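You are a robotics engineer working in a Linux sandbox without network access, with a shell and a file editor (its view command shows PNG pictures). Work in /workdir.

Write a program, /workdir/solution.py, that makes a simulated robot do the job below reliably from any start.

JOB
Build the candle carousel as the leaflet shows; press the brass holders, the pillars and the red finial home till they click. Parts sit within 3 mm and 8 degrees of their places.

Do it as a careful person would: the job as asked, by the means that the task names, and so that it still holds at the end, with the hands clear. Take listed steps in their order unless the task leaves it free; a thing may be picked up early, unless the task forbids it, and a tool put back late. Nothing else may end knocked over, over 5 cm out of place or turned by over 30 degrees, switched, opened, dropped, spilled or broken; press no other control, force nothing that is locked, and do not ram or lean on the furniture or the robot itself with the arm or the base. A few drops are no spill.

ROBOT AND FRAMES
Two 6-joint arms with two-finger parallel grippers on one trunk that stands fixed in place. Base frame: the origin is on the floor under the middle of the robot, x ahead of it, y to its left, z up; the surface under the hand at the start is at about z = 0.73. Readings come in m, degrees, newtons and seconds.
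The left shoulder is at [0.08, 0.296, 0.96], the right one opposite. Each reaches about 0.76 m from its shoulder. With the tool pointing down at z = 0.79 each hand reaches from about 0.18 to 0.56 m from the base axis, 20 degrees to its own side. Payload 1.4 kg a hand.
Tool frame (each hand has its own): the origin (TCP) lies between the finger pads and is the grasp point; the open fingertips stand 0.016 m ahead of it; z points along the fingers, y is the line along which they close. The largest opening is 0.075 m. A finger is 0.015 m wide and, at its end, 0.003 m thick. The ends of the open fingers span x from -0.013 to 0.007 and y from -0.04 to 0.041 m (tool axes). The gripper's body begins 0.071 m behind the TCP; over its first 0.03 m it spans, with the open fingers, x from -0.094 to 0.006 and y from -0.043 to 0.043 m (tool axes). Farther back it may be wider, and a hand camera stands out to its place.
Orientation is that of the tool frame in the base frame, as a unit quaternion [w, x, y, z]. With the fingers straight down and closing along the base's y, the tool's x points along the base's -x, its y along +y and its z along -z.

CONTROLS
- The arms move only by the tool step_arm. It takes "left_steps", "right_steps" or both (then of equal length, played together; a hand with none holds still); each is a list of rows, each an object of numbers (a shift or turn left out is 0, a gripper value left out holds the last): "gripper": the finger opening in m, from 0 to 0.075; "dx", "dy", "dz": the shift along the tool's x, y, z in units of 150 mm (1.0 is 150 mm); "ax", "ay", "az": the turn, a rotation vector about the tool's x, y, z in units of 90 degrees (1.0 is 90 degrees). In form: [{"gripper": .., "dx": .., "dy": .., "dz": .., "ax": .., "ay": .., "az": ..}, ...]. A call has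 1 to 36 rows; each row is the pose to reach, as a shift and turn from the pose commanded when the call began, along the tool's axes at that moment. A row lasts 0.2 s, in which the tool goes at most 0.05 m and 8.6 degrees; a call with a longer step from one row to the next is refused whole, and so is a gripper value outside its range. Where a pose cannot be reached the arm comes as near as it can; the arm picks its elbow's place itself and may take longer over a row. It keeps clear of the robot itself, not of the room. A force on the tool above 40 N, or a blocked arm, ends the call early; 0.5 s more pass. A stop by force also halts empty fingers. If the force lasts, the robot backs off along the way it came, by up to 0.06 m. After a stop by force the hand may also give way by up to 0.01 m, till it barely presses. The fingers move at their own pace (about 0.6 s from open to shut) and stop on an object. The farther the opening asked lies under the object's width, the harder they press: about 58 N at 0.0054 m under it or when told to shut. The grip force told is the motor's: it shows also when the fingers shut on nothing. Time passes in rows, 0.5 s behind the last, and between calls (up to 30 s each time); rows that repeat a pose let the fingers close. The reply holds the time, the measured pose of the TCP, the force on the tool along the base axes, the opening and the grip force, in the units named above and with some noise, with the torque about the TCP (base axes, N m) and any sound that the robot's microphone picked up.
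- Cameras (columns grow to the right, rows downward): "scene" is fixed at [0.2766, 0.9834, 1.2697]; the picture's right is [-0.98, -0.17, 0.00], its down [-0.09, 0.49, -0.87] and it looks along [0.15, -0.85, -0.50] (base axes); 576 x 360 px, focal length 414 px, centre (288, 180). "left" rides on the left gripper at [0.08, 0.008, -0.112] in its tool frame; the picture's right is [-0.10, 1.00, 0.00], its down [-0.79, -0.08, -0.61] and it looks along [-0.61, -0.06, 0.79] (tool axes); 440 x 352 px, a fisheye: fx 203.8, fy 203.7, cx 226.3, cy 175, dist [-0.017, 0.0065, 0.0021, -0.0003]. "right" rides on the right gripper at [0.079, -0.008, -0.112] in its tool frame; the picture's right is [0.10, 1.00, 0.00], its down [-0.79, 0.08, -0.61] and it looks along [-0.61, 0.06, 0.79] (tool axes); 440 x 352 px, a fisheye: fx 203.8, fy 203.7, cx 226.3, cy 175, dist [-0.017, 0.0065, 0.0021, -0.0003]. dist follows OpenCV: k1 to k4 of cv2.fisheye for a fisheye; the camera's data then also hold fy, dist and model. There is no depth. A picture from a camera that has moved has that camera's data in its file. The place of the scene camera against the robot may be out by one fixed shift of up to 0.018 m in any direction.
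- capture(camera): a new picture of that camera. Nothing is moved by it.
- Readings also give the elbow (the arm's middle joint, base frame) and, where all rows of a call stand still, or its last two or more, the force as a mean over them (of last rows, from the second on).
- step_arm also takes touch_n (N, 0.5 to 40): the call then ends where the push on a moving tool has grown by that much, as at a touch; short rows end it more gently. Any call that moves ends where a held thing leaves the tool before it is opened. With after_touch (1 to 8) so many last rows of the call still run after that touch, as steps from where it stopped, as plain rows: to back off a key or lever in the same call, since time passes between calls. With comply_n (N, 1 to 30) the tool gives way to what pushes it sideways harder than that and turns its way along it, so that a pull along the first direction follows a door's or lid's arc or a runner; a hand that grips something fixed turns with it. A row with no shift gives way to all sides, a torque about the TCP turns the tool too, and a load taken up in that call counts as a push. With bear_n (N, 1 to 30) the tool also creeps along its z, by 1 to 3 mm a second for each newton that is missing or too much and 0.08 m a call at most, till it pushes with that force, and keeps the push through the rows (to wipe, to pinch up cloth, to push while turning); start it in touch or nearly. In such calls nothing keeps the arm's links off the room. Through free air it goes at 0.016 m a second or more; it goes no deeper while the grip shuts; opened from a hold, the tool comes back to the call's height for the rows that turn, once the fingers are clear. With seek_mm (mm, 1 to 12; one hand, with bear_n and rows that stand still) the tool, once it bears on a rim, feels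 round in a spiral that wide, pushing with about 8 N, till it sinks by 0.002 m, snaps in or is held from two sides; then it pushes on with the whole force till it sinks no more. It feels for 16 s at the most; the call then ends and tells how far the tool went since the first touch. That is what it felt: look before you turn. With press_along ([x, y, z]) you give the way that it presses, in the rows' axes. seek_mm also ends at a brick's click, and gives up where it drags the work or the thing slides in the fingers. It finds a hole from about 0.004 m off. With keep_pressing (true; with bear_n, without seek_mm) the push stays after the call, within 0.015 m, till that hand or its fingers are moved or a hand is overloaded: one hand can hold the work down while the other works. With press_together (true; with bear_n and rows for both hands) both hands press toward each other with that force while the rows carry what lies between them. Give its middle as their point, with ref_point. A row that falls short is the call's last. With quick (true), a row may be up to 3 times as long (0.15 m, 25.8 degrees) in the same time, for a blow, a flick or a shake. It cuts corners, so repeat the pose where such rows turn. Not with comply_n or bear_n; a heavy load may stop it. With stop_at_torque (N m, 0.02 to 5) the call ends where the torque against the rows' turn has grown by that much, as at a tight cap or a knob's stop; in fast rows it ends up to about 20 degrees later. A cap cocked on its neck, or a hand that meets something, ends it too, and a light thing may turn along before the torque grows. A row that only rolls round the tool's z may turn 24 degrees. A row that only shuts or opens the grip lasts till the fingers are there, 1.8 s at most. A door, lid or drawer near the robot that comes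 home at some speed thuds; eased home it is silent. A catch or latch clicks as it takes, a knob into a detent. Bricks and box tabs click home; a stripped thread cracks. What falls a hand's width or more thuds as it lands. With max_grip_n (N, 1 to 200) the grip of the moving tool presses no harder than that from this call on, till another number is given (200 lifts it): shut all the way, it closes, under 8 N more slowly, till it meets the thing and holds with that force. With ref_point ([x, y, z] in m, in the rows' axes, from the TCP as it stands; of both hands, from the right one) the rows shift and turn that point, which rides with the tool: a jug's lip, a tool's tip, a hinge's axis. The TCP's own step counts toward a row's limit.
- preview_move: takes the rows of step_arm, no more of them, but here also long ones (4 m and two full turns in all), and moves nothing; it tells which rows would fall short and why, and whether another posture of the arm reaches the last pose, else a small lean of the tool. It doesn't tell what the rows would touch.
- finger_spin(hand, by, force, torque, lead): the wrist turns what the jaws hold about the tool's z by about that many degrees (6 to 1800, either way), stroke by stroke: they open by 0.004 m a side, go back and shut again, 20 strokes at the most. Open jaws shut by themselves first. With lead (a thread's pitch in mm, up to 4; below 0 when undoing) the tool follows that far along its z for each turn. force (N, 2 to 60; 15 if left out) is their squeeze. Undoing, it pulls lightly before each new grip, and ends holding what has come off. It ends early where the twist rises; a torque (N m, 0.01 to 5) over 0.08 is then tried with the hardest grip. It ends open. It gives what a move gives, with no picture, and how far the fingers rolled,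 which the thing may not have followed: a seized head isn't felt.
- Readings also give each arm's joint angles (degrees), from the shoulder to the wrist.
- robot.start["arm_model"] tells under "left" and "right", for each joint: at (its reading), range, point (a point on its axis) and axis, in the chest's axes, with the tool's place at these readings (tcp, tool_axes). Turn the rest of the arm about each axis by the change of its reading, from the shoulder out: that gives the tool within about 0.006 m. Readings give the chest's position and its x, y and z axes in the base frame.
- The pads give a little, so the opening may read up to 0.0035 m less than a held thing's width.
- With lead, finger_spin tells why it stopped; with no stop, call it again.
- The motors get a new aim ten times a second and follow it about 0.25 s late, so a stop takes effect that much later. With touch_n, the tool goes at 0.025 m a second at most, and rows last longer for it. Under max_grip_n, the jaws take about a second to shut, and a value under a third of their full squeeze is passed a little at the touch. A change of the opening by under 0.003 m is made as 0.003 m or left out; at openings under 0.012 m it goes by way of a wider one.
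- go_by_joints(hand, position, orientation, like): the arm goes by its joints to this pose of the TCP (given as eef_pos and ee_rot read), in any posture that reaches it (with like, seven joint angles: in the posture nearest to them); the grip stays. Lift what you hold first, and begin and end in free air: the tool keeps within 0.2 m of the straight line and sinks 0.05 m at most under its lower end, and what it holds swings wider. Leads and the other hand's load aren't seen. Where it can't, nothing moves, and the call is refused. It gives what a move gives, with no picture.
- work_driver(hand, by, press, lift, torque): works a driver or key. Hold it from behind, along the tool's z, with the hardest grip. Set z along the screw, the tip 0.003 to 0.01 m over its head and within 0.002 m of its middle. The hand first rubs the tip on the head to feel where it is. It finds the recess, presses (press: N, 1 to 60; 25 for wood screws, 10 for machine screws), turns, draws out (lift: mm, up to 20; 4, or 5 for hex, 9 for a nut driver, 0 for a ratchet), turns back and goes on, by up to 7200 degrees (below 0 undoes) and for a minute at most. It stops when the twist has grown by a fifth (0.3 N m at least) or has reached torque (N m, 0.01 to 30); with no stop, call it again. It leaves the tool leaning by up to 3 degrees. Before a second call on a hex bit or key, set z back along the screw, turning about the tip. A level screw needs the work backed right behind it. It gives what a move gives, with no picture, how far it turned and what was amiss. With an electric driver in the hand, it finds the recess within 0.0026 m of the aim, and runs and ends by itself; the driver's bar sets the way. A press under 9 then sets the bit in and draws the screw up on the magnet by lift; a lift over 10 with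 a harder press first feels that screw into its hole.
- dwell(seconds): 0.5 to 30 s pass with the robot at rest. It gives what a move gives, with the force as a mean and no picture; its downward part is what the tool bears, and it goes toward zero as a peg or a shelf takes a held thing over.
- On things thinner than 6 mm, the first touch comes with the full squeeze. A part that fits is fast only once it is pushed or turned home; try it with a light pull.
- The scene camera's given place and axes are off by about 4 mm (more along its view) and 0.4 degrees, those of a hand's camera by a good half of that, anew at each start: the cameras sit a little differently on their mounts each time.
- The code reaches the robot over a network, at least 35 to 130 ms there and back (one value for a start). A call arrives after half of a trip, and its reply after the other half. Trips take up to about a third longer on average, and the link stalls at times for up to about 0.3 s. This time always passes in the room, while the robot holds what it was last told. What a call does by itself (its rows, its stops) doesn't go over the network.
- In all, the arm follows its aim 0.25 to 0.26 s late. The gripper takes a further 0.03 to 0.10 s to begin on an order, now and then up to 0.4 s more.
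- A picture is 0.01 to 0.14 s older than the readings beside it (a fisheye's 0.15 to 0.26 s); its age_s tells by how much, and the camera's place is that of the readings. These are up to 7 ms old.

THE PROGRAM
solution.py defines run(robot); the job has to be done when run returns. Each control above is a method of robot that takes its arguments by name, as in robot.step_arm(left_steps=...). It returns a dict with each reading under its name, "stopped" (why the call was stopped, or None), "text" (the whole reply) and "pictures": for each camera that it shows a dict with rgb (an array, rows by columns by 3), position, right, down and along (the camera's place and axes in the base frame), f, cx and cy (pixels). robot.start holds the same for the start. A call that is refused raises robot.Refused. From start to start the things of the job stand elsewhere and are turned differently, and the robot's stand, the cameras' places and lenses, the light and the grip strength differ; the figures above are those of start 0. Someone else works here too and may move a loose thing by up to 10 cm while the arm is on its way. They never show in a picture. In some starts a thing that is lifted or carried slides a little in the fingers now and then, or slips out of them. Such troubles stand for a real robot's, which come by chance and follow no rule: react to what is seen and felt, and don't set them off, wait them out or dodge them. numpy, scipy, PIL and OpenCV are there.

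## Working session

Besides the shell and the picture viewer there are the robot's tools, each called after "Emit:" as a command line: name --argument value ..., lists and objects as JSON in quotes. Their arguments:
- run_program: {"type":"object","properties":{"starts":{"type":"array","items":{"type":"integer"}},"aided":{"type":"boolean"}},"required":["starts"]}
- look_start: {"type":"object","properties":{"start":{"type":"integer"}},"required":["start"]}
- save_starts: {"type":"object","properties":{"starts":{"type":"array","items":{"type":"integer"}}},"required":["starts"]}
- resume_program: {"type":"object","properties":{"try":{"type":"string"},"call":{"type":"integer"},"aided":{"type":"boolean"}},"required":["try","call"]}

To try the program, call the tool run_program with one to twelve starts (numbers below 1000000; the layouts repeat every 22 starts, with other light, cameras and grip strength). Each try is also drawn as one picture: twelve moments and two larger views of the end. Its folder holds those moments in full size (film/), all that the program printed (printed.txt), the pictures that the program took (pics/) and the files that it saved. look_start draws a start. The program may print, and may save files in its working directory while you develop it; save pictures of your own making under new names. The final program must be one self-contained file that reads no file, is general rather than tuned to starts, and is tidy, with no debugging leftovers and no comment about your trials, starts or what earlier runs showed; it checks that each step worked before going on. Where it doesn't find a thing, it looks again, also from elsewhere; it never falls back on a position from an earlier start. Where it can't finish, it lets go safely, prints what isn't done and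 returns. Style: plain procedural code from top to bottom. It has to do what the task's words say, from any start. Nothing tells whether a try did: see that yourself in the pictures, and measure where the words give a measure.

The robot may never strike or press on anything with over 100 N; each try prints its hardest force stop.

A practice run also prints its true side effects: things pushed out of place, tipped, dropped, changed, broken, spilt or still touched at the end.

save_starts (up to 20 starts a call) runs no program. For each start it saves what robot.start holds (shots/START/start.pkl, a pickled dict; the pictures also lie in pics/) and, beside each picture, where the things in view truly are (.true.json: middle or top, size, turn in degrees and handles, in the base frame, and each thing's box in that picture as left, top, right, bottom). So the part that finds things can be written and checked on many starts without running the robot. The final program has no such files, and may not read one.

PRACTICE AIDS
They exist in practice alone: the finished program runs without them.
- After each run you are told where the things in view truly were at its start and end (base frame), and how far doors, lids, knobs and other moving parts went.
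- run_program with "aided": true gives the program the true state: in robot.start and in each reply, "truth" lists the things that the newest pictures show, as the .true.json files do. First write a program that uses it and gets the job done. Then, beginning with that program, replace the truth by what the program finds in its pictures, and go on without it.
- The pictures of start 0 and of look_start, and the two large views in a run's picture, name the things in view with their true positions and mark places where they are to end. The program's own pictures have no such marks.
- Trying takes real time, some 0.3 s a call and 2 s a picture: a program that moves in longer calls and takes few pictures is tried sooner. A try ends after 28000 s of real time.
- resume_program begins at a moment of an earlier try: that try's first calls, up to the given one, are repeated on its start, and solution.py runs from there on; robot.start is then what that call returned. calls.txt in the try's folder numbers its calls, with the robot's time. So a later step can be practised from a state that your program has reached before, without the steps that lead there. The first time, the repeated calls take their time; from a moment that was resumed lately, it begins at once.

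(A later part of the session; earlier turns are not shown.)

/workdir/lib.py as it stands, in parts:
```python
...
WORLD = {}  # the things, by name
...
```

```bash
cd /workdir && cat src/50_arm.py src/80_plan.py
```

```text
# ---------------------------------------------------------------- what the arms read, and where they truly are

WIDE = .075
BACKLASH = np.radians([.35, 0, 0, 0, 0, 0])
DRIFT = spread(1.1, .25)
STIFFNESS = np.array([80, 80, 80, 10, 10, 10])
MOUNT = {'left': pose((.0795, .0077, -.1121), turn(np.radians([-28.45, -31.36, 91.76]))),
         'right': pose((.0795, -.0077, -.1121), turn(np.radians([-30.58, -27.72, 81.08])))}
# the outline of a fingertip as its camera sees it (mm, y from the finger's inner face)
TIP = np.array([(-31.1, 0, -21.4), (-21.1, 0, -5.4), (-14.2, 0, 3.7), (-8.2, .4, 13.7), (4.8, .8, 18.6), (4.8, 3.8, 16.7),
                (4.8, 5.4, 7.7), (4.8, 7.2, -3.3), (4.8, 11.2, -17.3)]) / 1000


def read_joints(reply, hand):
    """The joint readings, sharpened by the finer reading of the tool's pose."""
    a, s = np.radians(reply[hand + '_joint angles']), -SIDE[hand]
    q = np.array([s * a[0], a[1], a[3], a[4], s * (a[5] - np.pi / 2), s * a[6]])
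    read = pose(reply[hand + '_eef_pos'] + ARM[hand]['error'][6:9], Rotation.from_quat(np.roll(reply[hand + '_ee_rot'], -1)).as_matrix())
    weight = np.repeat([1e4, 1.2e3], 3)
    J = np.vstack([jacobian(hand, q, read[:3, 3]) * weight[:, None], np.eye(6) / 6e-4])
    return q + np.linalg.lstsq(J, np.r_[change(forward(hand, q), read) * weight, np.zeros(6)], rcond=None)[0]


def wake(robot):
    """An arm's error has 20 terms: 6 joint offsets, the shoulder's shift (3) and lean (2), 3 for sag and 6 local ones."""
    WORLD.clear()
    for hand in SIDE:
        sizes = np.r_[np.radians([2, 1.2, 1.2, 2.5, 2.5, 2.5]), .014, .014, .005, .008, .008, .04, .03, .1, np.sqrt(np.diag(DRIFT))]
        arm = ARM[hand] = dict(error=np.zeros(20), cov=np.diag(sizes ** 2), slack=np.zeros(6), mount=MOUNT[hand], mount_cov=spread(2.5, .001),
                               lag=np.radians([.35, 1.4, 1, 1.2, .7, .5]), sag=np.zeros(6), kick=np.radians([1.05, 2.8, 2, 2.05, 1.6, 1.2]), still=True)
        arm['q'] = arm['aim'] = read_joints(robot.start, hand)
    note(robot.start)
    resume(robot)


def error_gain(hand, q, point):
    """How the pose of a point that rides on the tool depends on the terms of the arm's error."""
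    T, J, eye = forward(hand, q), jacobian(hand, q, point), np.eye(3)
    sag = J * jacobian(hand, q, apply(T, (-.03, 0, -.12)))[2]
    lean = np.vstack([np.cross(eye, point - shoulder(hand)).T, eye])
    local = np.vstack([np.cross(eye, point - T[:3, 3]).T, eye])
    return np.hstack([J, np.eye(6, 3), lean[:, :2], sag[:, 1:4], np.eye(6, 3), local])


def reckon(hand):
    arm = ARM[hand]
    q = arm['q'] + arm['slack'] + arm['error'][:6]
    T = forward(hand, q)
    arm['T'] = moved(T, error_gain(hand, q, T[:3, 3])[:, 9:] @ arm['error'][9:])
    arm['true'] = inverse(hand, arm['T'])


def note(reply):
    """Takes in a reply. What is known of an arm's local error fades as the arm moves on."""
    SOUNDS.extend(line for line in reply['text'].splitlines() if line.startswith('heard'))
    for hand, arm in ARM.items():
        q = read_joints(reply, hand)
        keep = np.exp(-max(travel(q, arm['q']) - .0005, 0) / .2)
        fade = np.r_[np.ones(14), np.full(6, keep)]
        arm['error'], arm['cov'] = arm['error'] * fade, arm['cov'] * np.outer(fade, fade)
        arm['cov'][14:, 14:] += (1 - keep ** 2) * DRIFT
        arm['slack'] = np.clip(arm['slack'] - (q - arm['q']), -BACKLASH / 2, BACKLASH / 2)
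        arm.update(q=q, opening=reply[hand + '_opening'], force=np.array(reply[hand + '_wrist_force']), angles=list(reply[hand + '_joint angles']))
        reckon(hand)
    return reply


def follow(hand, view):
    """Sets the hand to where its fresh view was taken from."""
    ARM[hand]['error'][14:] += change(where(hand), view['T'] @ inv(ARM[hand]['mount']))
    reckon(hand)


def learn(hand, H, expected, view):
    """Updates the arm's error from a camera pose that was expected and then measured."""
    arm = ARM[hand]
    S = H @ arm['cov'] @ H.T
    gain = arm['cov'] @ H.T @ np.linalg.inv(S)
    arm['error'] = arm['error'] + gain @ change(expected, view['T'])
    arm['cov'] = arm['cov'] - gain @ (S - view['cov']) @ gain.T
    reckon(hand)
    follow(hand, view)


def calibrate(hand, view):
    """Finds the camera's place on its hand from the outline of the empty fingers."""
    arm, rows = ARM[hand], []
    for side in (-1, 1):
        P = (TIP + [0, arm['opening'] / 2, 0]) * [1, side, 1]
        rows += [np.r_[a + f * (b - a), (a - b) * side] for a, b in zip(P[:-1], P[1:]) for f in (.125, .375, .625, .875)]
    X, tangent = np.split(np.array(rows), 2, 1)
    bare = dict(view, T=arm['mount'])
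    for sigma in (4, 2, 1):
        edge = dict(X=X, side=unit(np.cross(X - bare['T'][:3, 3], tangent)), want=np.tile([0, 0, 1.2], (len(X), 1)))
        d, quality, gain = search(bare, edge, sigma)
        x, cov = solve(-twist(gain, X, bare['T']), d, quality, sigma, np.linalg.inv(arm['mount_cov']), change(arm['mount'], bare['T']))
        bare['T'] = moved(bare['T'], x)
    arm['mount'], arm['mount_cov'] = bare['T'], cov + spread(.4, .001)


def hide_hand(view, hand, border):
    T, half = where(hand), ARM[hand]['opening'] / 2
    for side in (-1, 1):
        levels = [[(x, side * (half + y / 1000), z / 1000) for x in (far / 1000, .007) for y in (0, thick)] for z, far, thick in [(16, -4, 3)] + FINGER + [(-75, -94, 26)]]
        for a, b in zip(levels[:-1], levels[1:]):
            hide(view, apply(T, a + b), border)


def hide_arm(view, hand):
    X, radius = arm_balls(hand, ARM[hand]['true'], WRIST)
    for x, r in zip(X, radius):
        across = np.linalg.svd((x - view['T'][:3, 3])[None])[2][1:]
        if norm(x - view['T'][:3, 3]) > 1.5 * r:
            hide(view, x + (r + .004) * ring(1, 1)[0][:, :2] @ across, 2)


def hide_trunk(view, hand):
    height, width = view['mask'].shape
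    y, x = np.mgrid[2:height:4, 2:width:4]
    index = cast(trunk(hand), view['T'][:3, 3], rays(view, np.column_stack([x.ravel(), y.ravel()])))[1]
    view['mask'][cv2.resize(cv2.dilate(np.uint8(index >= 0).reshape(x.shape), np.ones((3, 3))), (width, height)) > 0] = 0


def shoot(robot, hand, bare=False):
    """A picture from where the hand is believed to be, with the robot masked out."""
    if not ARM[hand]['still'] or not ARM[OTHER[hand]]['still']:
        note(robot.dwell(seconds=.5))
        for arm in ARM.values():
            arm['still'] = True
    view = develop(robot.capture(camera=hand)['pictures'][hand])
    if bare:
        calibrate(hand, view)
    view['T'], view['hand'] = where(hand) @ ARM[hand]['mount'], hand
    hide_hand(view, hand, 2)
    hide_hand(view, OTHER[hand], 1)
    hide_arm(view, OTHER[hand])
    hide_trunk(view, hand)
    return view


def place_view(hand, view, touched=False):
    """Locates a view's camera against the kit; this also corrects the arm's error. After a touch, arm and base may have given way."""
    arm, expected = ARM[hand], view['T']
    H = error_gain(hand, arm['true'], expected[:3, 3])
    arm['cov'][14:, 14:] += spread(2, .5) if touched else spread(.3, .08)
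    base = where('base')
    locate(view, H @ arm['cov'] @ H.T, spread((2, 2, .01), (.01, .01, 1)) if touched else spread((.1, .1, .01), (.01, .01, .05)))
    if view['fit'] > .25:
        learn(hand, H, expected, view)
    else:
        view['T'], view['cov'] = expected, H @ arm['cov'] @ H.T
        put('base', base)
    return view


def look(robot, hand, bare=False, touched=False):
    return place_view(hand, shoot(robot, hand, bare), touched)


# ---------------------------------------------------------------- moving

def rows(hand, Q, opening=None):
    steps = inv(forward(hand, ARM[hand]['aim'])) @ forward(hand, Q)
    turns = rotvec(steps[:, :3, :3])
    for i in range(1, len(turns)):
        turns[i] = min(turns[i], turns[i] - 2 * np.pi * unit(turns[i]), key=lambda v: norm(v - turns[i - 1]))
    values = np.hstack([steps[:, :3, 3] / .15, turns / (np.pi / 2)])
    grip = {} if opening is None else {'gripper': float(opening)}
    return {hand + '_steps': [dict(zip(('dx', 'dy', 'dz', 'ax', 'ay', 'az'), row), **grip) for row in values.tolist()]}


def allowed(robot, hand, Q):
    """Whether the robot would let the arm follow these true joint angles."""
    Q = Q[np.unique(np.linspace(0, len(Q) - 1, 30).round().astype(int))] - (ARM[hand]['true'] - ARM[hand]['q'])
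    try:
        text = robot.preview_move(**rows(hand, np.clip(Q, LOW, HIGH)))['text']
        if 'fall short' in text or leeway(Q[-1]) <= 0: say('   preview', D(Q[-1]).round(), len(Q), text[:200])  #D
        return leeway(Q[-1]) > 0 and 'fall short' not in text
    except robot.Refused:
        return False


def resume(robot):
    """Sets the aims of both arms to where they are; at the start and after a stop they are not known."""
    for hand, arm in ARM.items():
        arm['aim'], arm['still'] = arm['q'], False
        T = forward(hand, arm['aim'])
        try:
            reply = note(robot.go_by_joints(hand=hand, position=(T[:3, 3] - arm['error'][6:9]).tolist(), like=arm['angles'],
                                            orientation=np.roll(Rotation.from_matrix(T[:3, :3]).as_quat(), 1).tolist()))
            heard(hand, reply)  #D
        except robot.Refused as refusal:
            say('resume refused', refusal)  #D
            continue
        if reply['stopped']:
            arm['aim'] = arm['q']


def command(robot, hand, Q, opening=None, **options):
    """Sends rows of motor aims; tells whether all of them ran."""
    arm, Q = ARM[hand], np.clip(Q, LOW, HIGH)
    steps = inv(forward(hand, np.vstack([arm['aim'], Q[:-1]]))) @ forward(hand, Q)
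    counts = np.maximum(norm(steps[:, :3, 3]) / .13, norm(rotvec(steps[:, :3, :3])) / .41).astype(int) + 1
    Q = np.vstack([np.linspace(a, b, n + 1)[1:] for a, b, n in zip([arm['aim'], *Q], Q, counts)])
    while True:
        turned = norm(rotvec((inv(forward(hand, arm['aim'])) @ forward(hand, Q[:36]))[:, :3, :3]))
        count = max(np.cumprod(turned < 2.3).sum(), 1)
        before = dict(arm)  #D
        try:
            reply = note(robot.step_arm(**rows(hand, Q[:count], opening), quick=True, **options))
        except robot.Refused as refusal:
            say('   REFUSED', refusal)  #D
            return False
        record(hand, before, Q[:count], reply)  #D
        arm['aim'], arm['still'], Q = Q[count - 1], False, Q[count:]
        heard(hand, reply)  #D
        if reply['stopped'] or 'out of reach' in reply['text']:
            resume(robot)
            if 'left the tool' in reply['text'] and opening is None:
                grip(robot, hand, 0)
            return False
        if not len(Q):
            return True


def drive(robot, hand, Q, opening=None):
    """Follows true joint angles row by row. Each aim leads by the joint's friction, which is learned on the way."""
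    arm = ARM[hand]
    Q = np.asarray(Q) - (arm['true'] - arm['q'] - arm['slack'])
    steps = np.diff(np.vstack([arm['q'] + arm['slack'], Q]), axis=0)
    way = np.clip(steps / np.radians(.08), -1, 1)
    Q = Q + way * BACKLASH / 2
    if not command(robot, hand, Q + way * arm['lag'] + arm['sag'], opening):
        return False
    short = np.clip(Q[-1] - arm['q'], -.015, .015) * (np.abs(way[-2:].sum(0)) == 2)
    arm['lag'] = np.clip(arm['lag'] + .2 * short * way[-1], 0, .06)
    arm['sag'] = arm['sag'] + .2 * short
    return True


def ease(Q, step=.035):
    """Rows along the waypoints Q that start and end gently."""
    s = np.r_[0, np.cumsum(np.maximum(travel(Q[1:], Q[:-1]), np.abs(np.diff(Q, axis=0)).sum(1) * .12) + 1e-9)]
    f = np.linspace(0, 1, int(np.ceil(1.4 * s[-1] / step)) + 3)[1:]
    f = f - .8 * np.sin(2 * np.pi * f) / (2 * np.pi)
    return np.stack([np.interp(f * s[-1], s, column) for column in Q.T], 1)


def go(robot, hand, T, opening=None):
    """Takes the hand to a pose along a free path; tells whether there was one."""
    goal = inverse(hand, T)
    for margin in (.03, .045, .018, .01) if leeway(goal) > -1 else ():
        path = route(hand, goal, margin)
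        Q = path and ease(np.array([ARM[hand]['true']] + path))
        if path and allowed(robot, hand, Q):
            return drive(robot, hand, Q, opening)
    say('no way for', hand, T[:3, 3], 'leeway %.0f' % leeway(goal), 'gaps', room(hand, np.array([ARM[hand]['true'], goal]), own_balls(hand), obstacles(hand)) * 1000)  #D
    return False


def straight(hand, T0, T1, n):
    x = change(T0, T1)
    return inverse(hand, np.array([moved(T0, f * x) for f in np.linspace(0, 1, n + 1)[1:]]))


def glide(robot, hand, T, step=.008, opening=None):
    """Moves the hand along a straight line."""
    Q = straight(hand, where(hand), T, 10)
    return drive(robot, hand, ease(np.vstack([ARM[hand]['true'], Q]), step), opening)


def grip(robot, hand, opening, force=200):
    arm = ARM[hand]
    return command(robot, hand, [arm['q'] + arm['sag']] * (5 if force > 50 else 9), opening, max_grip_n=force)


def nudge(robot, hand, dq):
    """A small step of some joints. A short pulse frees a joint from its friction for a moment; its size is learned."""
    arm, gain = ARM[hand], np.array([.5, .5, .5, .38, .32, .5])
    q, way = arm['q'], np.sign(dq)
    dq = dq + (arm['slack'] + way * BACKLASH / 2) * np.abs(way)
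    small = np.abs(dq) < np.radians([.7, .5, .5, .9, .7, .7])
    rest, lead = q + arm['sag'], dq + way * arm['lag']
    pulse = np.where(small, way * arm['kick'] + dq / gain, lead + .5 * way * arm['lag'])
    command(robot, hand, [rest, rest + pulse, rest + np.where(small, dq, lead)])
    short = (q + dq - arm['q']) * way * small
    arm['kick'] = arm['kick'] + np.clip(.5 * short / gain + np.radians(.15) * (short > .8 * np.abs(dq)), -.008, .008)


def settle(robot, hand, point, target, tolerance, tries=6):
    """Nudges a point of the tool to a target until it is within the tolerance along x, y and z; tells whether it is."""
    for attempt in range(tries + 1):
        at = apply(where(hand), point)
        miss = (target - at) / tolerance
        if norm(miss) < 1 or attempt == tries:
            return norm(miss) < 1
        J, options = jacobian(hand, ARM[hand]['true'], at), []
        J = np.vstack([J[:3] / np.reshape(tolerance, (-1, 1)), J[3:] / np.radians(3)])
        for joints in ([3], [4], [0], [3, 4], [0, 3], [1, 3, 4], [0, 1, 3], [2, 4], [1, 2, 4], [0, 1, 2]):
            dq = np.zeros(6)
            dq[joints] = np.linalg.lstsq(J[:, joints], np.r_[miss, 0, 0, 0], rcond=None)[0]
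            doubt = (np.radians([.05, .15, .15, .05, .04, .05]) + .15 * np.abs(dq)) * (dq != 0)
            options.append((norm(J @ dq - np.r_[miss, 0, 0, 0]) ** 2 + .5 * np.sum((J * doubt) ** 2), dq))
        nudge(robot, hand, min(options, key=lambda option: option[0])[1])


# ---------------------------------------------------------------- choosing how to hold a part

PAD = np.array([-.002, 0, .008])
# in mm: the width between the pads, the opening to come and go with, the places along the part to hold it by, and how deep it sits in its seat
GRIPS = {'holder': (21.4, 40, (21, 24), 9), 'pillar': (17.6, 32, (62, 82, 117), 11), 'turntable': (7, 32, (100, 130), 23.5),
         'fir': (26, 39, (20, 24), 7), 'candle': (14, 28, (38, 48), 16), 'crossbar': (25, 36, (-68, -26, 0, 18, 26, 68), 58),
         'fan': (30, 44, (27, 30), 40), 'finial': (19.6, 33, (9, 12, 15), 9)}
# the rests on which a part may be laid down for a new grip
LAYS = {'holder': (42, 105), 'fir': (90,), 'finial': (0, 90), 'candle': (90,), 'pillar': (90,), 'turntable': (29,), 'fan': (0,), 'crossbar': (0,)}
REGRIP = 1.6  # the cost of laying a part down for a better grip
TUMBLE = 12  # the cost of laying it down anyhow, to see how it comes to rest


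def likes(kind):
    """The turns about its axis that leave a part alike."""
    return spin(2, np.radians(range(0, 360, {'turntable': 120, 'crossbar': 180}.get(kind, 10))))


@functools.cache
def holds(kind):
    """The ways to hold a part, as tool poses in its frame."""
    width, _, places, _ = GRIPS[kind]
    if kind == 'crossbar':
        return np.array([pose((0, y / 1000, .005)) @ spin(1, np.radians(across)) @ pointing(np.zeros(3), 90, along) @ pose(-PAD - UP * less)
                         for y in places for along in range(-32, 49, 8) for across in range(-36, 37, 6) for less in (.002, .004, .0065)])
    yaws, shallow, palm = (range(0, 120, 12), (0,), .015) if kind == 'turntable' else ((0,), (0, .003), .004)
    limit = 175 if kind in ('finial', 'fir') else 119
    G = np.array([pointing(UP * s / 1000, yaw, tilt) @ pose(-PAD - UP * less) for s in places for tilt in range(-limit, limit + 1, 7) for yaw in yaws for less in shallow])
    balls = hand_balls(width / 1000)
    X = apply(G, balls[:, :3]).reshape(-1, 3)
    gap = np.min([distance(body, X) for body in SHAPES[kind] if 'profile' in body], 0).reshape(len(G), -1) - balls[:, 3]
    by_flange = [pointing(UP * .0107, 0, tilt) @ pose(-PAD) for tilt in range(-175, 180, 10) if kind == 'holder' and abs(tilt) > 50]
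    return np.array([*G[(gap > np.where(balls[:, 2] < -.07, palm, -.0007)).all(1)], *by_flange])


def awkward(kind, G):
    """How ill the holds G suit the seating of a part."""
    lean = np.degrees(np.arctan2(-G[:, 2, 0], -G[:, 2, 2]))
    pad = apply(G, PAD[None])[:, 0]
    shallow = np.abs(pad[:, 2] - .005) if kind == 'crossbar' else norm(pad[:, :2])
    return (lean / np.where(lean > 0, 50, 32)) ** 2 + (G[:, 2, 1] / .45) ** 2 + (norm(pad) / .14) ** 2 + 80 * shallow


def backed(T, distance):
    return T @ pose((0, 0, -distance))


def strain(hand, name, T, rise):
    """How tight it is for the open hand to reach the tool poses T along its fingers, and to rise from them; infinite where it cannot."""
    shape, T, give = T.shape[:-2], T.reshape(-1, 4, 4), min(WORLD[name]['boldness'], 3)
    cost, live = np.full(len(T), np.inf), np.nonzero(T[:, 2, 2] < -.2)[0]
    live = live[leeway(inverse(hand, T[live])) + give > 2]
    T = T[live]
    Q = inverse(hand, np.array([T, backed(T, .02), backed(T, .05), pose(UP * rise / 2) @ T, pose(UP * rise) @ T]))
    slack, gap = leeway(Q).min(0) + give, np.full(len(live), .015)
    scene, balls = obstacles(hand, [name], False), hand_balls(GRIPS[WORLD[name]['kind']][1] / 1000)
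    for q in Q:
        good = (slack > 2) & (gap > .0005)
        gap[good] = np.minimum(gap[good], room(hand, q[good], balls, scene, .007 - .002 * give, .015) + .0008 * give)
    good = (slack > 2) & (gap > .0005)
    stretch = np.maximum(62 - np.degrees(Q[0, good, 2]), 0) / 25
    cost[live[good]] = (.003 / (gap[good] + .001)) ** 2 + (4 / slack[good]) ** 2 + stretch ** 2
    return cost.reshape(shape)


def seating(hand, name, G, seats):
    """For each hold: the cost of the best way to seat the part, and the part's pose then."""
    kind = WORLD[name]['kind']
    goals = (np.array(seats)[:, None] @ likes(kind)).reshape(-1, 4, 4)
    cost = strain(hand, name, goals @ G[:, None], GRIPS[kind][3] / 1000 + .014)
    return cost.min(1) + awkward(kind, G), goals[cost.argmin(1)]


def free_rests(name, G=None, n=3000):
    """Poses in which the part could lie on the mat, clear of all else; given a hold, those in which that hold points down."""
    kind, headings = WORLD[name]['kind'], RNG.uniform(-180, 180, n)
    if G is None:
        R, lift = spin(2, np.radians(headings)) @ spin(1, np.radians(RNG.choice(LAYS[kind], n))), 0
    else:
        R, lift = pointing(np.zeros(3), headings / 3, RNG.uniform(0, 35, n)) @ pose(R=G[:3, :3].T), RNG.uniform(0, .012, n)
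    T = where('kit') @ pose(np.column_stack([RNG.uniform(-.16, .05, n), RNG.uniform(-.36, .36, n), resting(kind, R[:, :3, :3]) + lift])) @ R
    balls = load_balls(kind)
    X = apply(T, balls[:, :3]).reshape(-1, 3)
    gap = np.min([distance(b, X) for b in bodies(('seen', 'solid'), [name]) if b['colour'] != 'mat'], 0).reshape(n, -1) - balls[:, 3]
    on_mat = (np.abs(apply(inv(where('kit')), X)[:, :2] + [.02, 0]) < [.16, .39]).all(1).reshape(n, -1)
    return T[((gap > .018) & on_mat).all(1)][:max(45000 // len(holds(kind)), 40)]


def laying(hand, name, G, rests):
    """The cost of the hand at each rest with each hold, and the part's pose then."""
    goals = rests[:, None] @ spin(2, np.radians([0, 180] if WORLD[name]['kind'] != 'turntable' else [0, 120, 240]))
    cost = strain(hand, name, goals @ G[:, None, None], .03)
    return cost.min(2), goals[np.arange(len(rests)), cost.argmin(2)]


def detours(name, seats):
    """Rests for the part, each with the cost of seating it from there."""
    rests, G = free_rests(name), holds(WORLD[name]['kind'])
    direct, at_rest = [np.concatenate([costs(hand, name, G, goals)[0] for hand in SIDE]) for costs, goals in ((seating, seats), (laying, rests))]
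    onward = direct
    for _ in range(2):
        values = (at_rest + onward[:, None]).min(0) + REGRIP
        onward = np.minimum(direct, (at_rest + values).min(1))
    return rests[np.isfinite(values)], values[np.isfinite(values)]


def choose(hand, name, G, seats, detour):
    """For each hold: the cost of the rest of the work, the pose to bring the part to, and whether that is its seat."""
    cost, goals = seating(hand, name, G, seats)
    if detour is None or not len(detour[0]):
        return cost, goals, np.full(len(G), True)
    lay, poses = laying(hand, name, G, detour[0])
    best, ways = (lay + detour[1]).argmin(1), np.arange(len(G))
    via = lay[ways, best] + detour[1][best]
    return np.minimum(cost, via), np.where((cost <= via)[:, None, None], goals, poses[ways, best]), cost <= via


def plan(name, seats, detour=None):
    """The best way to take a loose part: its cost, the hand and the tool's pose."""
    kind, options = WORLD[name]['kind'], [(np.inf, None, None)]
    for hand in SIDE:
        T = where(name) @ likes(kind) @ holds(kind)[:, None]
        take = strain(hand, name, T, .04)
        for tried in WORLD[name]['tried']:
            take += 1.5 * np.exp(-(angle(T[..., :3, 1] * np.sign(T[..., :3, 1] @ tried[:3, 1])[..., None], tried[:3, 1]) + angle(T[..., :3, 2], tried[:3, 2])) / 25)
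        ways = np.nonzero(np.isfinite(take.min(1)))[0]
        if len(ways):
            cost = take[ways].min(1) + np.minimum(choose(hand, name, holds(kind)[ways], seats, detour)[0], TUMBLE)
            way = ways[cost.argmin()]
            options.append((cost.min(), hand, T[way, take[way].argmin()]))
    return min(options, key=lambda option: option[0])
```

```bash
cd /workdir && cat tmp/show.py; python tmp/show.py 029_start49 3 110 2 208:crossbar 209:crossbar 210:crossbar 211:crossbar 213:crossbar 214:crossbar
```

```text
"""show.py run out half zoom idx[:name] ...   crops of logged views with the model's edges; half=0 -> whole picture"""
import sys,pickle,glob; sys.path.insert(0,'/workdir')
from lib import *
def load(run):
    f=open(glob.glob(f'/workdir/runs/{run}*/log.pkl')[0],'rb'); L=[]
    while f.peek(1): L.append(pickle.load(f))
    return L[0] if isinstance(L[0],list) else L
def restore(l):
    WORLD.clear(); WORLD.update(pickle.loads(pickle.dumps(l['world']))); ARM.update(pickle.loads(pickle.dumps(l['arm'])))
    v=dict(l['view']); v['image']=v['image'].astype(np.float32); g=np.log(cv2.GaussianBlur(v['image'],(0,0),.6)+10)
    v['colours']=np.dstack([g[...,0]-g[...,1],g[...,1]-g[...,2],g.mean(2)]); return v
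def paint(v,half,k,name=None,dots=True,text=''):
    im=cv2.resize(v['image'].astype(np.uint8)[...,::-1],None,fx=k,fy=k,interpolation=cv2.INTER_CUBIC)
    if dots:
        scene=bodies(VISIBLE); e=edges(v,scene,[i for i,b in enumerate(scene) if b['role']!='backdrop'],2)
        for p in project(v,e['X']): cv2.circle(im,tuple(np.round((p+.5)*k-.5).astype(int)),int(k>3),(255,255,0),-1)
    if half:
        u=project(v,apply(where(name),SHAPES[WORLD[name]['kind']][0]['middle'])) if isinstance(name,str) else project(v,np.array(name)) if name is not None else np.array([226,150])
        im=cv2.getRectSubPix(im,(int(2*half*k),)*2,tuple((u+.5)*k))
    else: im=im[:int(235*k)]
    im=im[::-1,::-1].copy(); cv2.putText(im,text,(3,12),0,.45,(0,255,255),1); return im
def sheet(ims,cols,out='/workdir/tmp/a.png'):
    ims=list(ims)
    while len(ims)%cols and len(ims)>cols: ims.append(ims[0]*0)
    cv2.imwrite(out,np.vstack([np.hstack(ims[i:i+cols]) for i in range(0,len(ims),cols)]))
if __name__=='__main__':
    L=load(sys.argv[1])
    if len(sys.argv)==2: print([(i,l['tag']) for i,l in enumerate(L)]); sys.exit()
    cols,half,k=int(sys.argv[2]),float(sys.argv[3]),float(sys.argv[4]); ims=[]
    for a in sys.argv[5:]:
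        i,_,name=a.partition(':'); dots=not i.endswith('n'); i=int(i.rstrip('n')); v=restore(L[i])
        ims.append(paint(v,half,k,name.replace('_',' ') or None,dots,f"{i} {L[i]['tag']}"))
    sheet(ims,cols)Traceback (most recent call last):
  File "/workdir/tmp/show.py", line 32, in <module>
    ims.append(paint(v,half,k,name.replace('_',' ') or None,dots,f"{i} {L[i]['tag']}"))
               ~~~~~^^^^^^^^^^^^^^^^^^^^^^^^^^^^^^^^^^^^^^^^^^^^^^^^^^^^^^^^^^^^^^^^^^
  File "/workdir/tmp/show.py", line 18, in paint
    u=project(v,apply(where(name),SHAPES[WORLD[name]['kind']][0]['middle'])) if isinstance(name,str) else project(v,np.array(name)) if name is not None else np.array([226,150])
                      ~~~~~^^^^^^
  File "/workdir/lib.py", line 231, in where
    thing = WORLD[name]
            ~~~~~^^^^^^
KeyError: 'crossbar'
```

```bash
cd /workdir && python - <<'E'
import re
s=open('tmp/show.py').read()
s=s.replace("    if half:\n","    if half:\n        if isinstance(name,str) and name not in WORLD: name=None\n")
open('tmp/show.py','w').write(s)
E
python tmp/show.py 029_start49 3 110 2 208:crossbar 209:crossbar 210:crossbar 211:crossbar 213:crossbar 214:crossbar
```

```text
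(no output)
```

View /workdir/tmp/a.png

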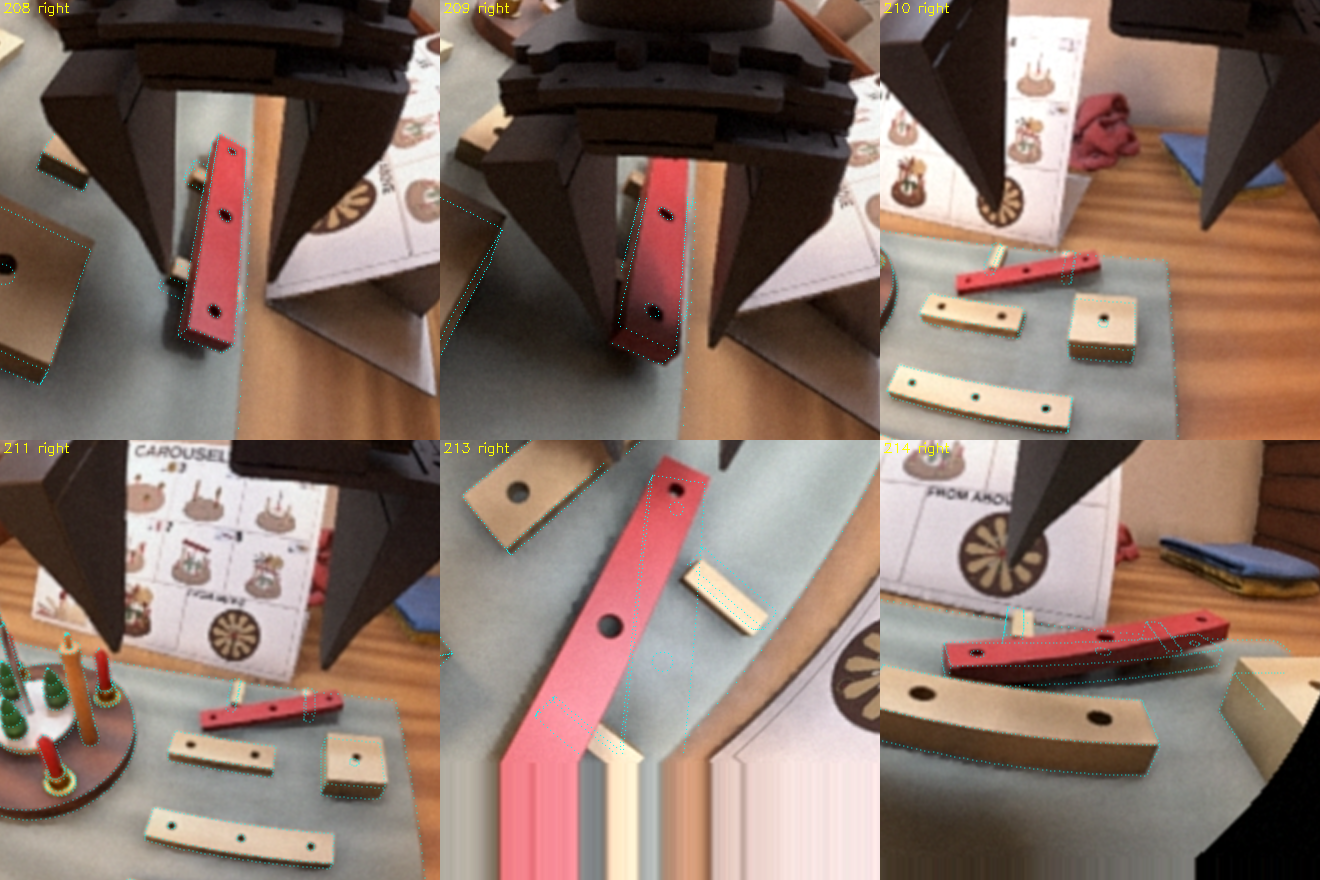

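```bash
cd /workdir && for s in 44 48 52 56 59 64; do echo "--- $s"; awk '/CROSSBAR/{f=1} /FAN/{f=0} f' runs/029_start$s/trace.txt | grep -v "== call\|examine\|audit" | tr -s ' ' | cut -c1-130 | head -34; done
```

```text
--- 44
1594/217 CROSSBAR crossbar [ 0 0 135] cost 2.0
1594/217 plan crossbar [ 118. -240. 12.] t0 h0 cost 2.0 left lean 32/18 at [-2. 71. 10.]
1605/217 !! right None ['hardest press of base, trunk or arm so far: 32 N'] F [-0.5 1.1 -1.5]
1613/217 !! left None ['hardest press of base, trunk or arm so far: 32 N'] F [-4.6 1.9 0.2]
1615/217 !! left None ['hardest press of base, trunk or arm so far: 32 N'] F [-3.6 2.2 0.2]
1621/218 !! left None ['hardest press of base, trunk or arm so far: 32 N'] F [-6.4 3. 1.7]
1621/219 at crossbar share 0.80 cover 0.67 [ 0.1 -0.5 -0.2 -0. 0. -0. ] miss [ 1.15 2.48 -5.77]
1623/219 !! left None ['hardest press of base, trunk or arm so far: 32 N'] F [-3.9 1. 2. ]
1624/219 !! left None ['hardest press of base, trunk or arm so far: 32 N'] F [-0.4 0.4 -0.4]
1626/219 !! left None ['hardest press of base, trunk or arm so far: 32 N'] F [-0.7 0.3 -0.5]
1627/219 !! left None ['hardest press of base, trunk or arm so far: 32 N'] F [-0.5 0.4 0.1]
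1630/219 !! left None ['hardest press of base, trunk or arm so far: 32 N'] F [-0.4 0.2 -1.7]
1630/220 held crossbar opening 24.9 share 0.65 moved [-1.2 0.8 -1.5 -0.1 -0.4 -0.7] lean 31/18 at [-1. 71. 8.]
1630/220 carry crossbar cost 1.6 to seat
1637/220 !! left None ['hardest press of base, trunk or arm so far: 32 N'] F [ 3. -0.3 0.2]
1644/220 !! right None ['hardest press of base, trunk or arm so far: 32 N'] F [-2.3 -3.5 -0.6]
1644/222 measure 0.52 off [ 2.1 0.6 80.2] tilt [-2. 0.3] F [ 3. -0. 0.] TT [-3. 1.]
1648/222 !! left None ['hardest press of base, trunk or arm so far: 32 N'] F [2. 0.7 1.3]
1648/224 measure 0.59 off [-11.7 1.1 62. ] tilt [0.5 0.1] F [2. 1. 0.] TT [-2.9 0.9]
1651/224 !! left None ['hardest press of base, trunk or arm so far: 32 N'] F [-0.5 0.3 -0.9]
1652/224 !! left None ['hardest press of base, trunk or arm so far: 32 N'] F [-0.1 0. 0.2]
1652/224 aimed [-0.1 0. ] from 3.6
1657/224 !! left None ['hardest press of base, trunk or arm so far: 32 N'] F [-0.7 -0.3 0.2]
1657/224 pushed 2 N reads [-12. 4.9 45.9] F [-1. -0. 0.]
1658/224 !! left None ['hardest press of base, trunk or arm so far: 32 N'] F [ 0.3 -0.6 0.1]
1658/226 measure 0.62 off [-11.5 5.6 47. ] tilt [ 2.2 -1.1] F [ 0. 0. -2.] TT [-3.3 1. ]
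1664/226 !! left None ['hardest press of base, trunk or arm so far: 32 N'] F [ 0.5 -0.2 1.6]
1664/228 measure 0.72 off [-10. 2.6 22.7] tilt [ 0.3 -0.1] F [ 1. -0. 1.] TT [-3.3 1. ]
1668/228 !! left None ['hardest press of base, trunk or arm so far: 32 N'] F [-0.1 0.4 -0.7]
1669/228 !! left None ['hardest press of base, trunk or arm so far: 32 N'] F [ 0.6 -0.6 -0.7]
1670/228 !! left None ['hardest press of base, trunk or arm so far: 32 N'] F [ 2. -0.8 -0.9]
1671/228 !! left None ['hardest press of base, trunk or arm so far: 32 N'] F [-0.5 -0.4 -0.2]
1672/228 !! left None ['hardest press of base, trunk or arm so far: 32 N'] F [ 0.6 -0.2 -0.8]
1674/228 !! left None ['hardest press of base, trunk or arm so far: 32 N'] F [1.1 0.7 0.3]
--- 48
1728/217 CROSSBAR crossbar [ 0 0 135] cost 1.1
1728/217 plan crossbar [ 118. -240. 12.] t0 h0 cost 1.1 right lean 32/0 at [ 0. -69. 7.]
1744/218 look right fit 0.52 innov [-5.6 0.6 0.7 0. 0.3 0.2] base [ 0. 0. -0.]
1750/219 at crossbar share 0.71 cover -0.07 [ 0.1 -0.2 0.1 -0.1 -0.2 -0.1] miss [ 1.24 3.04 -1.38]
1758/220 held crossbar opening 23.4 share 0.55 moved [-0.7 -0.3 -1.4 -0.2 -0.2 0.3] lean 33/-0 at [ -0. -68. 5.]
1758/220 carry crossbar cost 0.8 to seat
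1773/221 look right fit 0.67 innov [-5.6 -0.2 -0.6 0. 0.3 0.5] base [ 1.9 -1.3 -0.1]
1773/222 measure 0.74 off [-9.8 4.6 58.5] tilt [0. 1.] F [4. 4. 1.] TT [-0.4 -0.2]
1777/224 measure 0.71 off [ 3. -4. 55.] tilt [0.6 0.5] F [2. 4. 0.] TT [ 0.1 -0.5]
1783/226 measure 0.70 off [ 8.3 2.4 17.2] tilt [ 3.8 -0.1] F [3. 4. 2.] TT [2.7 1.5]
1788/226 aimed [0.1 0.1] from -0.8
1792/226 pushed 4 N reads [ 5.1 3. 12.5] F [-3. -2. 4.]
1793/227 look right fit 0.75 innov [ 0.1 -1.1 0.9 0.1 0. 0.1] base [ 0.1 -1. 0.2]
1793/228 look left fit 0.68 innov [-0.6 -0.1 -0.1 0.1 -0. -0.1] base [-0.7 0.9 -0.4]
1793/228 measure 0.71 off [ 5.2 3.3 17.2] tilt [ 4.2 -0.5] F [-0. -1. -2.] TT [2.7 1.8]
1799/228 pushed 8 N reads [4.1 1.6 9.2] F [-1. -2. 10.]
1800/229 look right fit 0.73 innov [ 0.3 -1.1 -0.1 0. 0. 0.2] base [-0. -1.1 0.1]
1800/230 look left fit 0.68 innov [-0.6 0.4 -0.2 -0. 0. -0.1] base [-0.7 1.2 -0.2]
1800/230 measure 0.71 off [ 5.4 3.6 16.7] tilt [ 4.8 -1.8] F [ 1. 1. -1.] TT [2.8 1.9]
1805/232 measure 0.64 off [ 5.8 4.1 16.3] tilt [3.8 0.6] F [3. 4. 0.] TT [2.8 1.7]
1809/232 aimed [ 0.1 -0.6] from 0.7
1814/232 pushed 4 N reads [ 5. 2.6 11.5] F [-3. -3. 4.]
1815/234 measure 0.65 off [ 6.5 4.6 16.3] tilt [4.8 0.4] F [ 0. 0. -0.] TT [3. 1.7]
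1821/234 pushed 8 N reads [5.5 2.9 7.5] F [ 1. 0. 12.]
1822/236 measure 0.62 off [ 6.3 4.6 15.9] tilt [ 5.7 -1.8] F [1. 2. 1.] TT [3. 1.4]
1829/238 measure 0.63 off [ 5.5 0.4 17.5] tilt [-6.7 -1.1] F [2. 3. 1.] TT [2.7 0.4]
1833/238 aimed [-0.5 0.1] from 2.9
1838/238 pushed 4 N reads [-1. -0.8 -1.4] F [-2. -0. 4.]
1839/240 measure 0.64 off [ 0.2 -0.5 2.2] tilt [-6.2 -0.3] F [ 0. 1. -2.] TT [ 0.1 -0.1]
1844/240 pushed 3 N reads [-0.4 -0.9 -1. ] F [-1. -2. 5.]
1845/242 measure 0.61 off [ 0.2 -0.7 2.2] tilt [-6.7 -0.3] F [ 0. 0. -0.] TT [-0. -0.2]
1850/242 pushed 5 N reads [-0.8 -1.6 -2.4] F [-1. 0. 8.]
1851/244 measure 0.62 off [ 0.3 -0.8 2.2] tilt [-6.6 -0.2] F [-0. -0. -1.] TT [-0. -0.2]
1858/246 SEATED? crossbar click False share 0.67 off [-0.1 -0.3 0.8] tilt [-0.5 -0. ]
--- 52
1418/186 CROSSBAR crossbar [ 0 0 135] cost 2.6
1418/186 plan crossbar [ 118. -240. 12.] t0 h0 cost 2.6 right lean 16/-30 at [ -3. -70. 10.]
1431/187 look right fit 0.36 innov [ 1. -1.1 2. 0.2 -0.5 0.2] base [-0. 0. -0.]
1437/188 look right fit 0.36 innov [ 1.2 0.1 0.5 0. 0. -0.1] base [-0. 0. 0.]
1437/188 at crossbar share 0.63 cover 0.23 [ 0. 0.3 -0.1 -0. 0.4 -0.1] miss [ 1.41 -2.54 -2.26]
1446/189 look right fit 0.30 innov [-0.3 0.8 0. -0.1 -0.2 0. ] base [-0. 0. 0.]
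1446/189 held crossbar opening 24.8 share 0.59 moved [-1.4 -0.5 -0.9 1. -0.5 0.1] lean 16/-30 at [ -3. -71. 11.]
1446/189 carry crossbar cost 2.2 to seat
1457/191 look left fit 0.67 innov [-0.2 1.2 -0.1 -0.1 0.1 0.4] base [-0.9 0.4 -0.1]
1457/191 measure 0.66 off [-6.3 3.4 66.6] tilt [0.2 0.7] F [6. 3. 1.] TT [-0.2 0.2]
1461/193 measure 0.77 off [ 0.3 -2.7 62.5] tilt [1. 0.] F [2. 2. 1.] TT [0. 0.]
1466/193 aimed [-0.1 0.2] from 5.8
1471/193 pushed 2 N reads [-3.8 -3.6 41.4] F [-1. 0. 0.]
1472/195 measure 0.74 off [-3.4 -3.8 42.7] tilt [3.4 1.3] F [-1. -1. -1.] TT [-0.4 -0.3]
1479/197 measure 0.70 off [-1.4 -1.4 17.8] tilt [ 3.3 -0.4] F [1. 3. 1.] TT [-0.4 -0.4]
1488/197 aimed [ 0.1 -0. ] from 2.9
1493/197 pushed 4 N reads [-4. -3.3 8.8] F [-3. -1. 6.]
1494/199 measure 0.73 off [-4.2 -1.8 13.9] tilt [ 5.7 -0.5] F [1. 2. 0.] TT [-1.1 -0.9]
1500/201 measure 0.56 off [ 0.9 -0.9 13.3] tilt [-2.9 -0.3] F [ 0. 1. -0.] TT [ 0.1 -0.4]
1507/201 aimed [-0. -0.2] from 0.7
1512/201 pushed 4 N reads [-1.3 -0.7 -3.5] F [0. 0. 5.]
1513/203 measure 0.57 off [-0.4 -0. 1. ] tilt [-2.3 -0.3] F [ 1. 1. -1.] TT [-0.1 -0.1]
1520/205 SEATED? crossbar click False share 0.62 off [-0. -0. 0.5] tilt [-0. -0.2]
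--- 56
1648/226 CROSSBAR crossbar [ 0 0 135] cost 2.3
1648/226 plan crossbar [ 118. -240. 12.] t0 h0 cost 2.3 right lean 40/-18 at [ -2. -72. 10.]
1669/228 look right fit 0.39 innov [ 0.6 0.6 -0.1 -0.1 -0.1 0.1] base [-0. -0. 0.]
1669/228 at crossbar share 0.58 cover -0.17 [ 0.1 0.6 -0.2 0.1 -0.4 0. ] miss [ 0.65 -1.44 -1.96]
1677/229 look right fit 0.34 innov [-0.5 -0.2 -1.2 -0.1 0. 0.1] base [ 0. 0. -0.]
1677/229 held crossbar opening 25.1 share 0.38 moved [17.5 0.3 14.9 0.9 16.6 -1. ] lean 57/-17 at [ -1. -74. 11.]
1677/229 carry crossbar cost 2.6 to seat
1687/231 measure 0.40 off [-8.5 0.3 80.4] tilt [ 1.4 -15.4] F [5. 3. 0.] TT [-2.9 1. ]
1698/233 measure 0.60 off [-7.2 -1. 65. ] tilt [2.3 0.3] F [-4. -3. -1.] TT [-2.8 0.9]
1706/233 aimed [0.2 0.3] from 0.3
1711/233 pushed 2 N reads [-6.8 4.4 55.9] F [-1. -1. 3.]
1712/235 measure 0.59 off [-6.5 4.2 57.1] tilt [ 3.2 -0.9] F [3. 2. 1.] TT [-2.1 1.9]
1717/237 measure 0.61 off [-5.2 5.2 57. ] tilt [ 1.2 -0. ] F [4. 2. 1.] TT [-1.7 2.5]
1725/237 aimed [0.1 0.2] from 0.7
1730/237 pushed 2 N reads [-4.2 7.6 53.6] F [1. 0. 4.]
1731/239 measure 0.62 off [-3.3 7.5 56.9] tilt [ 1. -0.7] F [2. 1. 1.] TT [-1.4 3.1]
1735/241 measure 0.57 off [-4.9 7.7 56. ] tilt [1.2 0.6] F [-1. -3. -1.] TT [-1.5 2.9]
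1744/241 aimed [-1.5 0.1] from 2.4
1749/241 pushed 2 N reads [-9.2 3.5 40.9] F [-1. 0. 2.]
1750/243 measure 0.61 off [-8.6 2.8 43. ] tilt [1.1 1.8] F [ 2. 1. -0.] TT [-1.8 1.5]
1756/245 measure 0.61 off [-4. 4. 17.4] tilt [-2. 0.1] F [3. 0. 1.] TT [-2.1 2.1]
1763/245 aimed [0.8 0.2] from -0.2
1767/245 pushed 4 N reads [-5. 3.6 10.7] F [-2. -1. 7.]
1768/247 measure 0.62 off [-5.8 3.9 17.4] tilt [-2.6 -2.1] F [-1. -1. -2.] TT [-2.6 2.5]
1774/247 pushed 8 N reads [-6.1 1.3 10.4] F [-3. -1. 11.]
1775/249 measure 0.60 off [-6.2 3.6 17.2] tilt [-2.9 -2.1] F [ 2. 1. -0.] TT [-2.7 2.5]
1782/251 measure 0.65 off [-3.8 2.9 24.6] tilt [ 0.1 -0.2] F [-4. -2. -1.] TT [-2.5 2.3]
1791/251 aimed [0.1 0. ] from 0.7
1796/251 pushed 4 N reads [-5.7 4.1 12.2] F [-2. 0. 8.]
1797/253 measure 0.60 off [-5.9 5.6 15.1] tilt [ 0.5 -0.2] F [2. 2. 0.] TT [-2.5 2.5]
1801/255 measure 0.61 off [-0.1 0.6 15.1] tilt [-0. -0.2] F [ 2. 2. -0.] TT [-0.7 1. ]
1807/255 aimed [ 0.6 -0.1] from 0.2
1812/255 pushed 4 N reads [-0.6 -2.6 -3. ] F [-0. 0. 5.]
1813/257 measure 0.61 off [-0.8 -1.3 1. ] tilt [0.3 0.1] F [2. 2. 0.] TT [-0.4 0.1]
--- 59
2262/323 CROSSBAR crossbar [ 0 0 135] cost 2.0
2262/323 plan crossbar [ 118. -240. 12.] t0 h0 cost 2.0 right lean 32/-18 at [ -2. -71. 10.]
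2284/325 at crossbar share 0.66 cover 0.02 [ 0.1 0.1 -0. 0. -0.8 0. ] miss [-1.31 -0.51 -4.68]
2293/326 look right fit 0.40 innov [ 0.4 -0.4 -1. -0.1 -0.1 0. ] base [0. 0. 0.]
2293/326 held crossbar opening 25.0 share 0.67 moved [-0.3 1.9 -0.1 0.7 -0.7 -2.4] lean 32/-16 at [ -2. -71. 13.]
2293/326 carry crossbar cost 1.9 to seat
2305/327 look right fit 0.64 innov [-2.6 0.2 -0.7 0. 0.1 0.4] base [ 0.1 -1. 0.1]
2305/328 measure 0.59 off [-5.8 0.7 52.1] tilt [-0.4 3.1] F [4. 3. 1.] TT [-3.2 0. ]
2313/330 measure 0.61 off [-5.3 -0.2 14.9] tilt [-0.2 -0.1] F [3. 2. 2.] TT [-2.9 -0.7]
2317/332 measure 0.60 off [-0.4 0.4 18. ] tilt [-0.2 0.1] F [-6. -3. -1.] TT [-1.3 -0.2]
2321/332 aimed [-0.3 -0.1] from 4.7
2325/332 pushed 4 N reads [-2.1 -3.2 5.3] F [-0. 1. 6.]
2327/334 measure 0.45 off [-4.5 -0.4 16.7] tilt [-0.9 -8.6] F [-0. 0. -2.] TT [-1.5 -0.5]
2339/336 measure 0.46 off [ 0.5 -2.5 18.2] tilt [-5.3 -1.4] F [-4. -3. -2.] TT [-0.5 -1.3]
2348/336 aimed [-0.4 -0.3] from 9.7
2353/336 pushed 4 N reads [ 1.1 -0.3 13.5] F [-4. -2. 6.]
2354/338 measure 0.58 off [ 1. -0.4 19.9] tilt [-9.4 -3.6] F [-2. -0. -1.] TT [-0.6 -0.4]
2365/339 look right fit 0.24 innov [0. 0. 0. 0. 0. 0.] base [ 0. 0. -0.]
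2365/340 measure 0.68 off [-1.7 -1.7 8.1] tilt [-7.6 -5.6] F [ 4. 2. 13.] TT [-0.8 -0.8]
2372/340 pushed 3 N reads [ 3.6 1.1 11.7] F [ 1. 1. 14.]
2373/341 look right fit 0.67 innov [-2.6 -1.7 -3.4 -0.1 0.9 0.3] base [ 1.9 -0.1 -0.2]
2373/342 measure 0.65 off [-1.7 -0.3 8.4] tilt [-7.9 -5.8] F [-4. -1. -1.] TT [-1.2 -0.7]
2379/342 pushed 5 N reads [-1.6 -1.4 4.4] F [-6. -3. 10.]
2380/344 measure 0.67 off [-1.7 -0.4 12.7] tilt [-8.9 -6. ] F [-4. -3. -2.] TT [-1.1 -0.5]
2386/344 pushed 7 N reads [-1. -1.8 4.1] F [ 0. 1. 16.]
2387/346 measure 0.65 off [-1.5 -0.3 8.5] tilt [-8.7 -6. ] F [0. 2. 1.] TT [-1.1 -0.6]
2393/348 SEATED? crossbar click False share 0.66 off [-2.2 -0.2 7.9] tilt [-3. -5.3]
2398/350 SEATED? crossbar click False share 0.67 off [-2.1 0.1 8. ] tilt [-2.9 -5.4]
2398/350 CROSSBAR crossbar [ 0 0 135] cost 0.7
2398/350 plan crossbar [ -3. -4. 143.] t6 h-118 cost 0.7 left lean 24/6 at [-0. 27. 7.]
2422/352 at crossbar share 0.85 cover 0.83 [ 0. 0.1 -0. 0.1 -0.1 0. ] miss [-0.88 1.11 -4.77]
2429/353 held crossbar opening 23.8 share 0.80 moved [-0.7 0.1 -1.3 -1.5 -0.3 0.7] lean 24/4 at [-0. 27. 5.]
2436/355 look right fit 0.62 innov [-1.4 -0.6 0.9 0. -0.1 0.1] base [-1. -0.4 -0. ]
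2436/355 measure 0.77 off [-1.6 0.4 8.4] tilt [-4.3 -5.3] F [ 1. -0. 1.] TT [-1. -0.4]
--- 64
1769/280 CROSSBAR crossbar [ 0 0 135] cost 1.7
1769/280 plan crossbar [ 118. -240. 12.] t0 h0 cost 1.7 right lean 24/-18 at [ -1. -70. 8.]
1790/282 at crossbar share 0.72 cover -0.12 [ 0.2 -0. 0. 0. -1.1 -0. ] miss [-0.79 -1.12 -3.87]
1800/283 held crossbar opening 24.7 share 0.69 moved [-4.3 0.6 -3.7 2.1 -2. -2. ] lean 23/-14 at [ -0. -72. 4.]
1800/283 carry crossbar cost 1.1 to seat
1811/284 look right fit 0.74 innov [-1.4 -0.6 -0.3 0.2 0.4 0.4] base [ 1.4 -0.8 0.4]
1811/285 look left fit 0.61 innov [-0.6 0.3 -0.3 0. -0.1 -0.2] base [-0.4 0.9 -0.5]
1811/285 measure 0.69 off [-4.6 -0. 70. ] tilt [2.6 0.6] F [-3. -2. -2.] TT [2.7 0.1]
1816/287 measure 0.45 off [ 8.1 1.5 54.3] tilt [-6.4 -0.8] F [-0. -0. -0.] TT [3. 0.4]
1824/288 look right fit 0.40 innov [-3.6 -0.4 1. -0.3 1. 0.6] base [ 0. -0. -0.]
1824/289 measure 0.66 off [-1.9 1.3 17.1] tilt [-6. 0.3] F [-6. -3. -0.] TT [0.3 0.6]
1833/289 aimed [2.4 1.1] from -2.4
1837/289 pushed 4 N reads [ 4.3 -0.8 1.3] F [2. 2. 7.]
1838/290 look right fit 0.74 innov [-4.1 0.9 -3.2 -0.2 0.6 0.4] base [-0.5 0.6 0.2]
1838/291 look left fit 0.63 innov [-1.3 1.4 -0.3 0.1 -0.1 -0.2] base [-0.8 -0.2 -0.6]
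1838/291 measure 0.68 off [ 0.5 -0.9 5.5] tilt [-7.7 -2.4] F [2. 0. 0.] TT [-0.1 0. ]
1844/291 pushed 3 N reads [ 1.2 -0.8 3.2] F [-2. -1. 5.]
1845/293 look left fit 0.64 innov [-0.8 0.8 -0.1 0. -0.1 -0.2] base [-0.9 0.1 -0.7]
1845/293 measure 0.68 off [ 0.6 -1. 5.3] tilt [-8.2 -2.4] F [-1. -1. -1.] TT [-0.3 -0.1]
1850/293 pushed 5 N reads [ 0.7 -2.1 1.2] F [ 0. -0. 11.]
1851/295 measure 0.66 off [ 0.5 -1. 5.3] tilt [-8.6 -2.5] F [4. 3. 3.] TT [-0.4 0. ]
1856/295 pushed 7 N reads [ 0.7 -1.8 1.3] F [-3. -3. 10.]
1857/297 measure 0.68 off [ 0.4 -0.9 5.2] tilt [-8.4 -2.5] F [-2. -3. -4.] TT [-0.6 -0. ]
1864/299 SEATED? crossbar click False share 0.66 off [ 0.2 -0.3 1.2] tilt [-0.3 -0.2]
```

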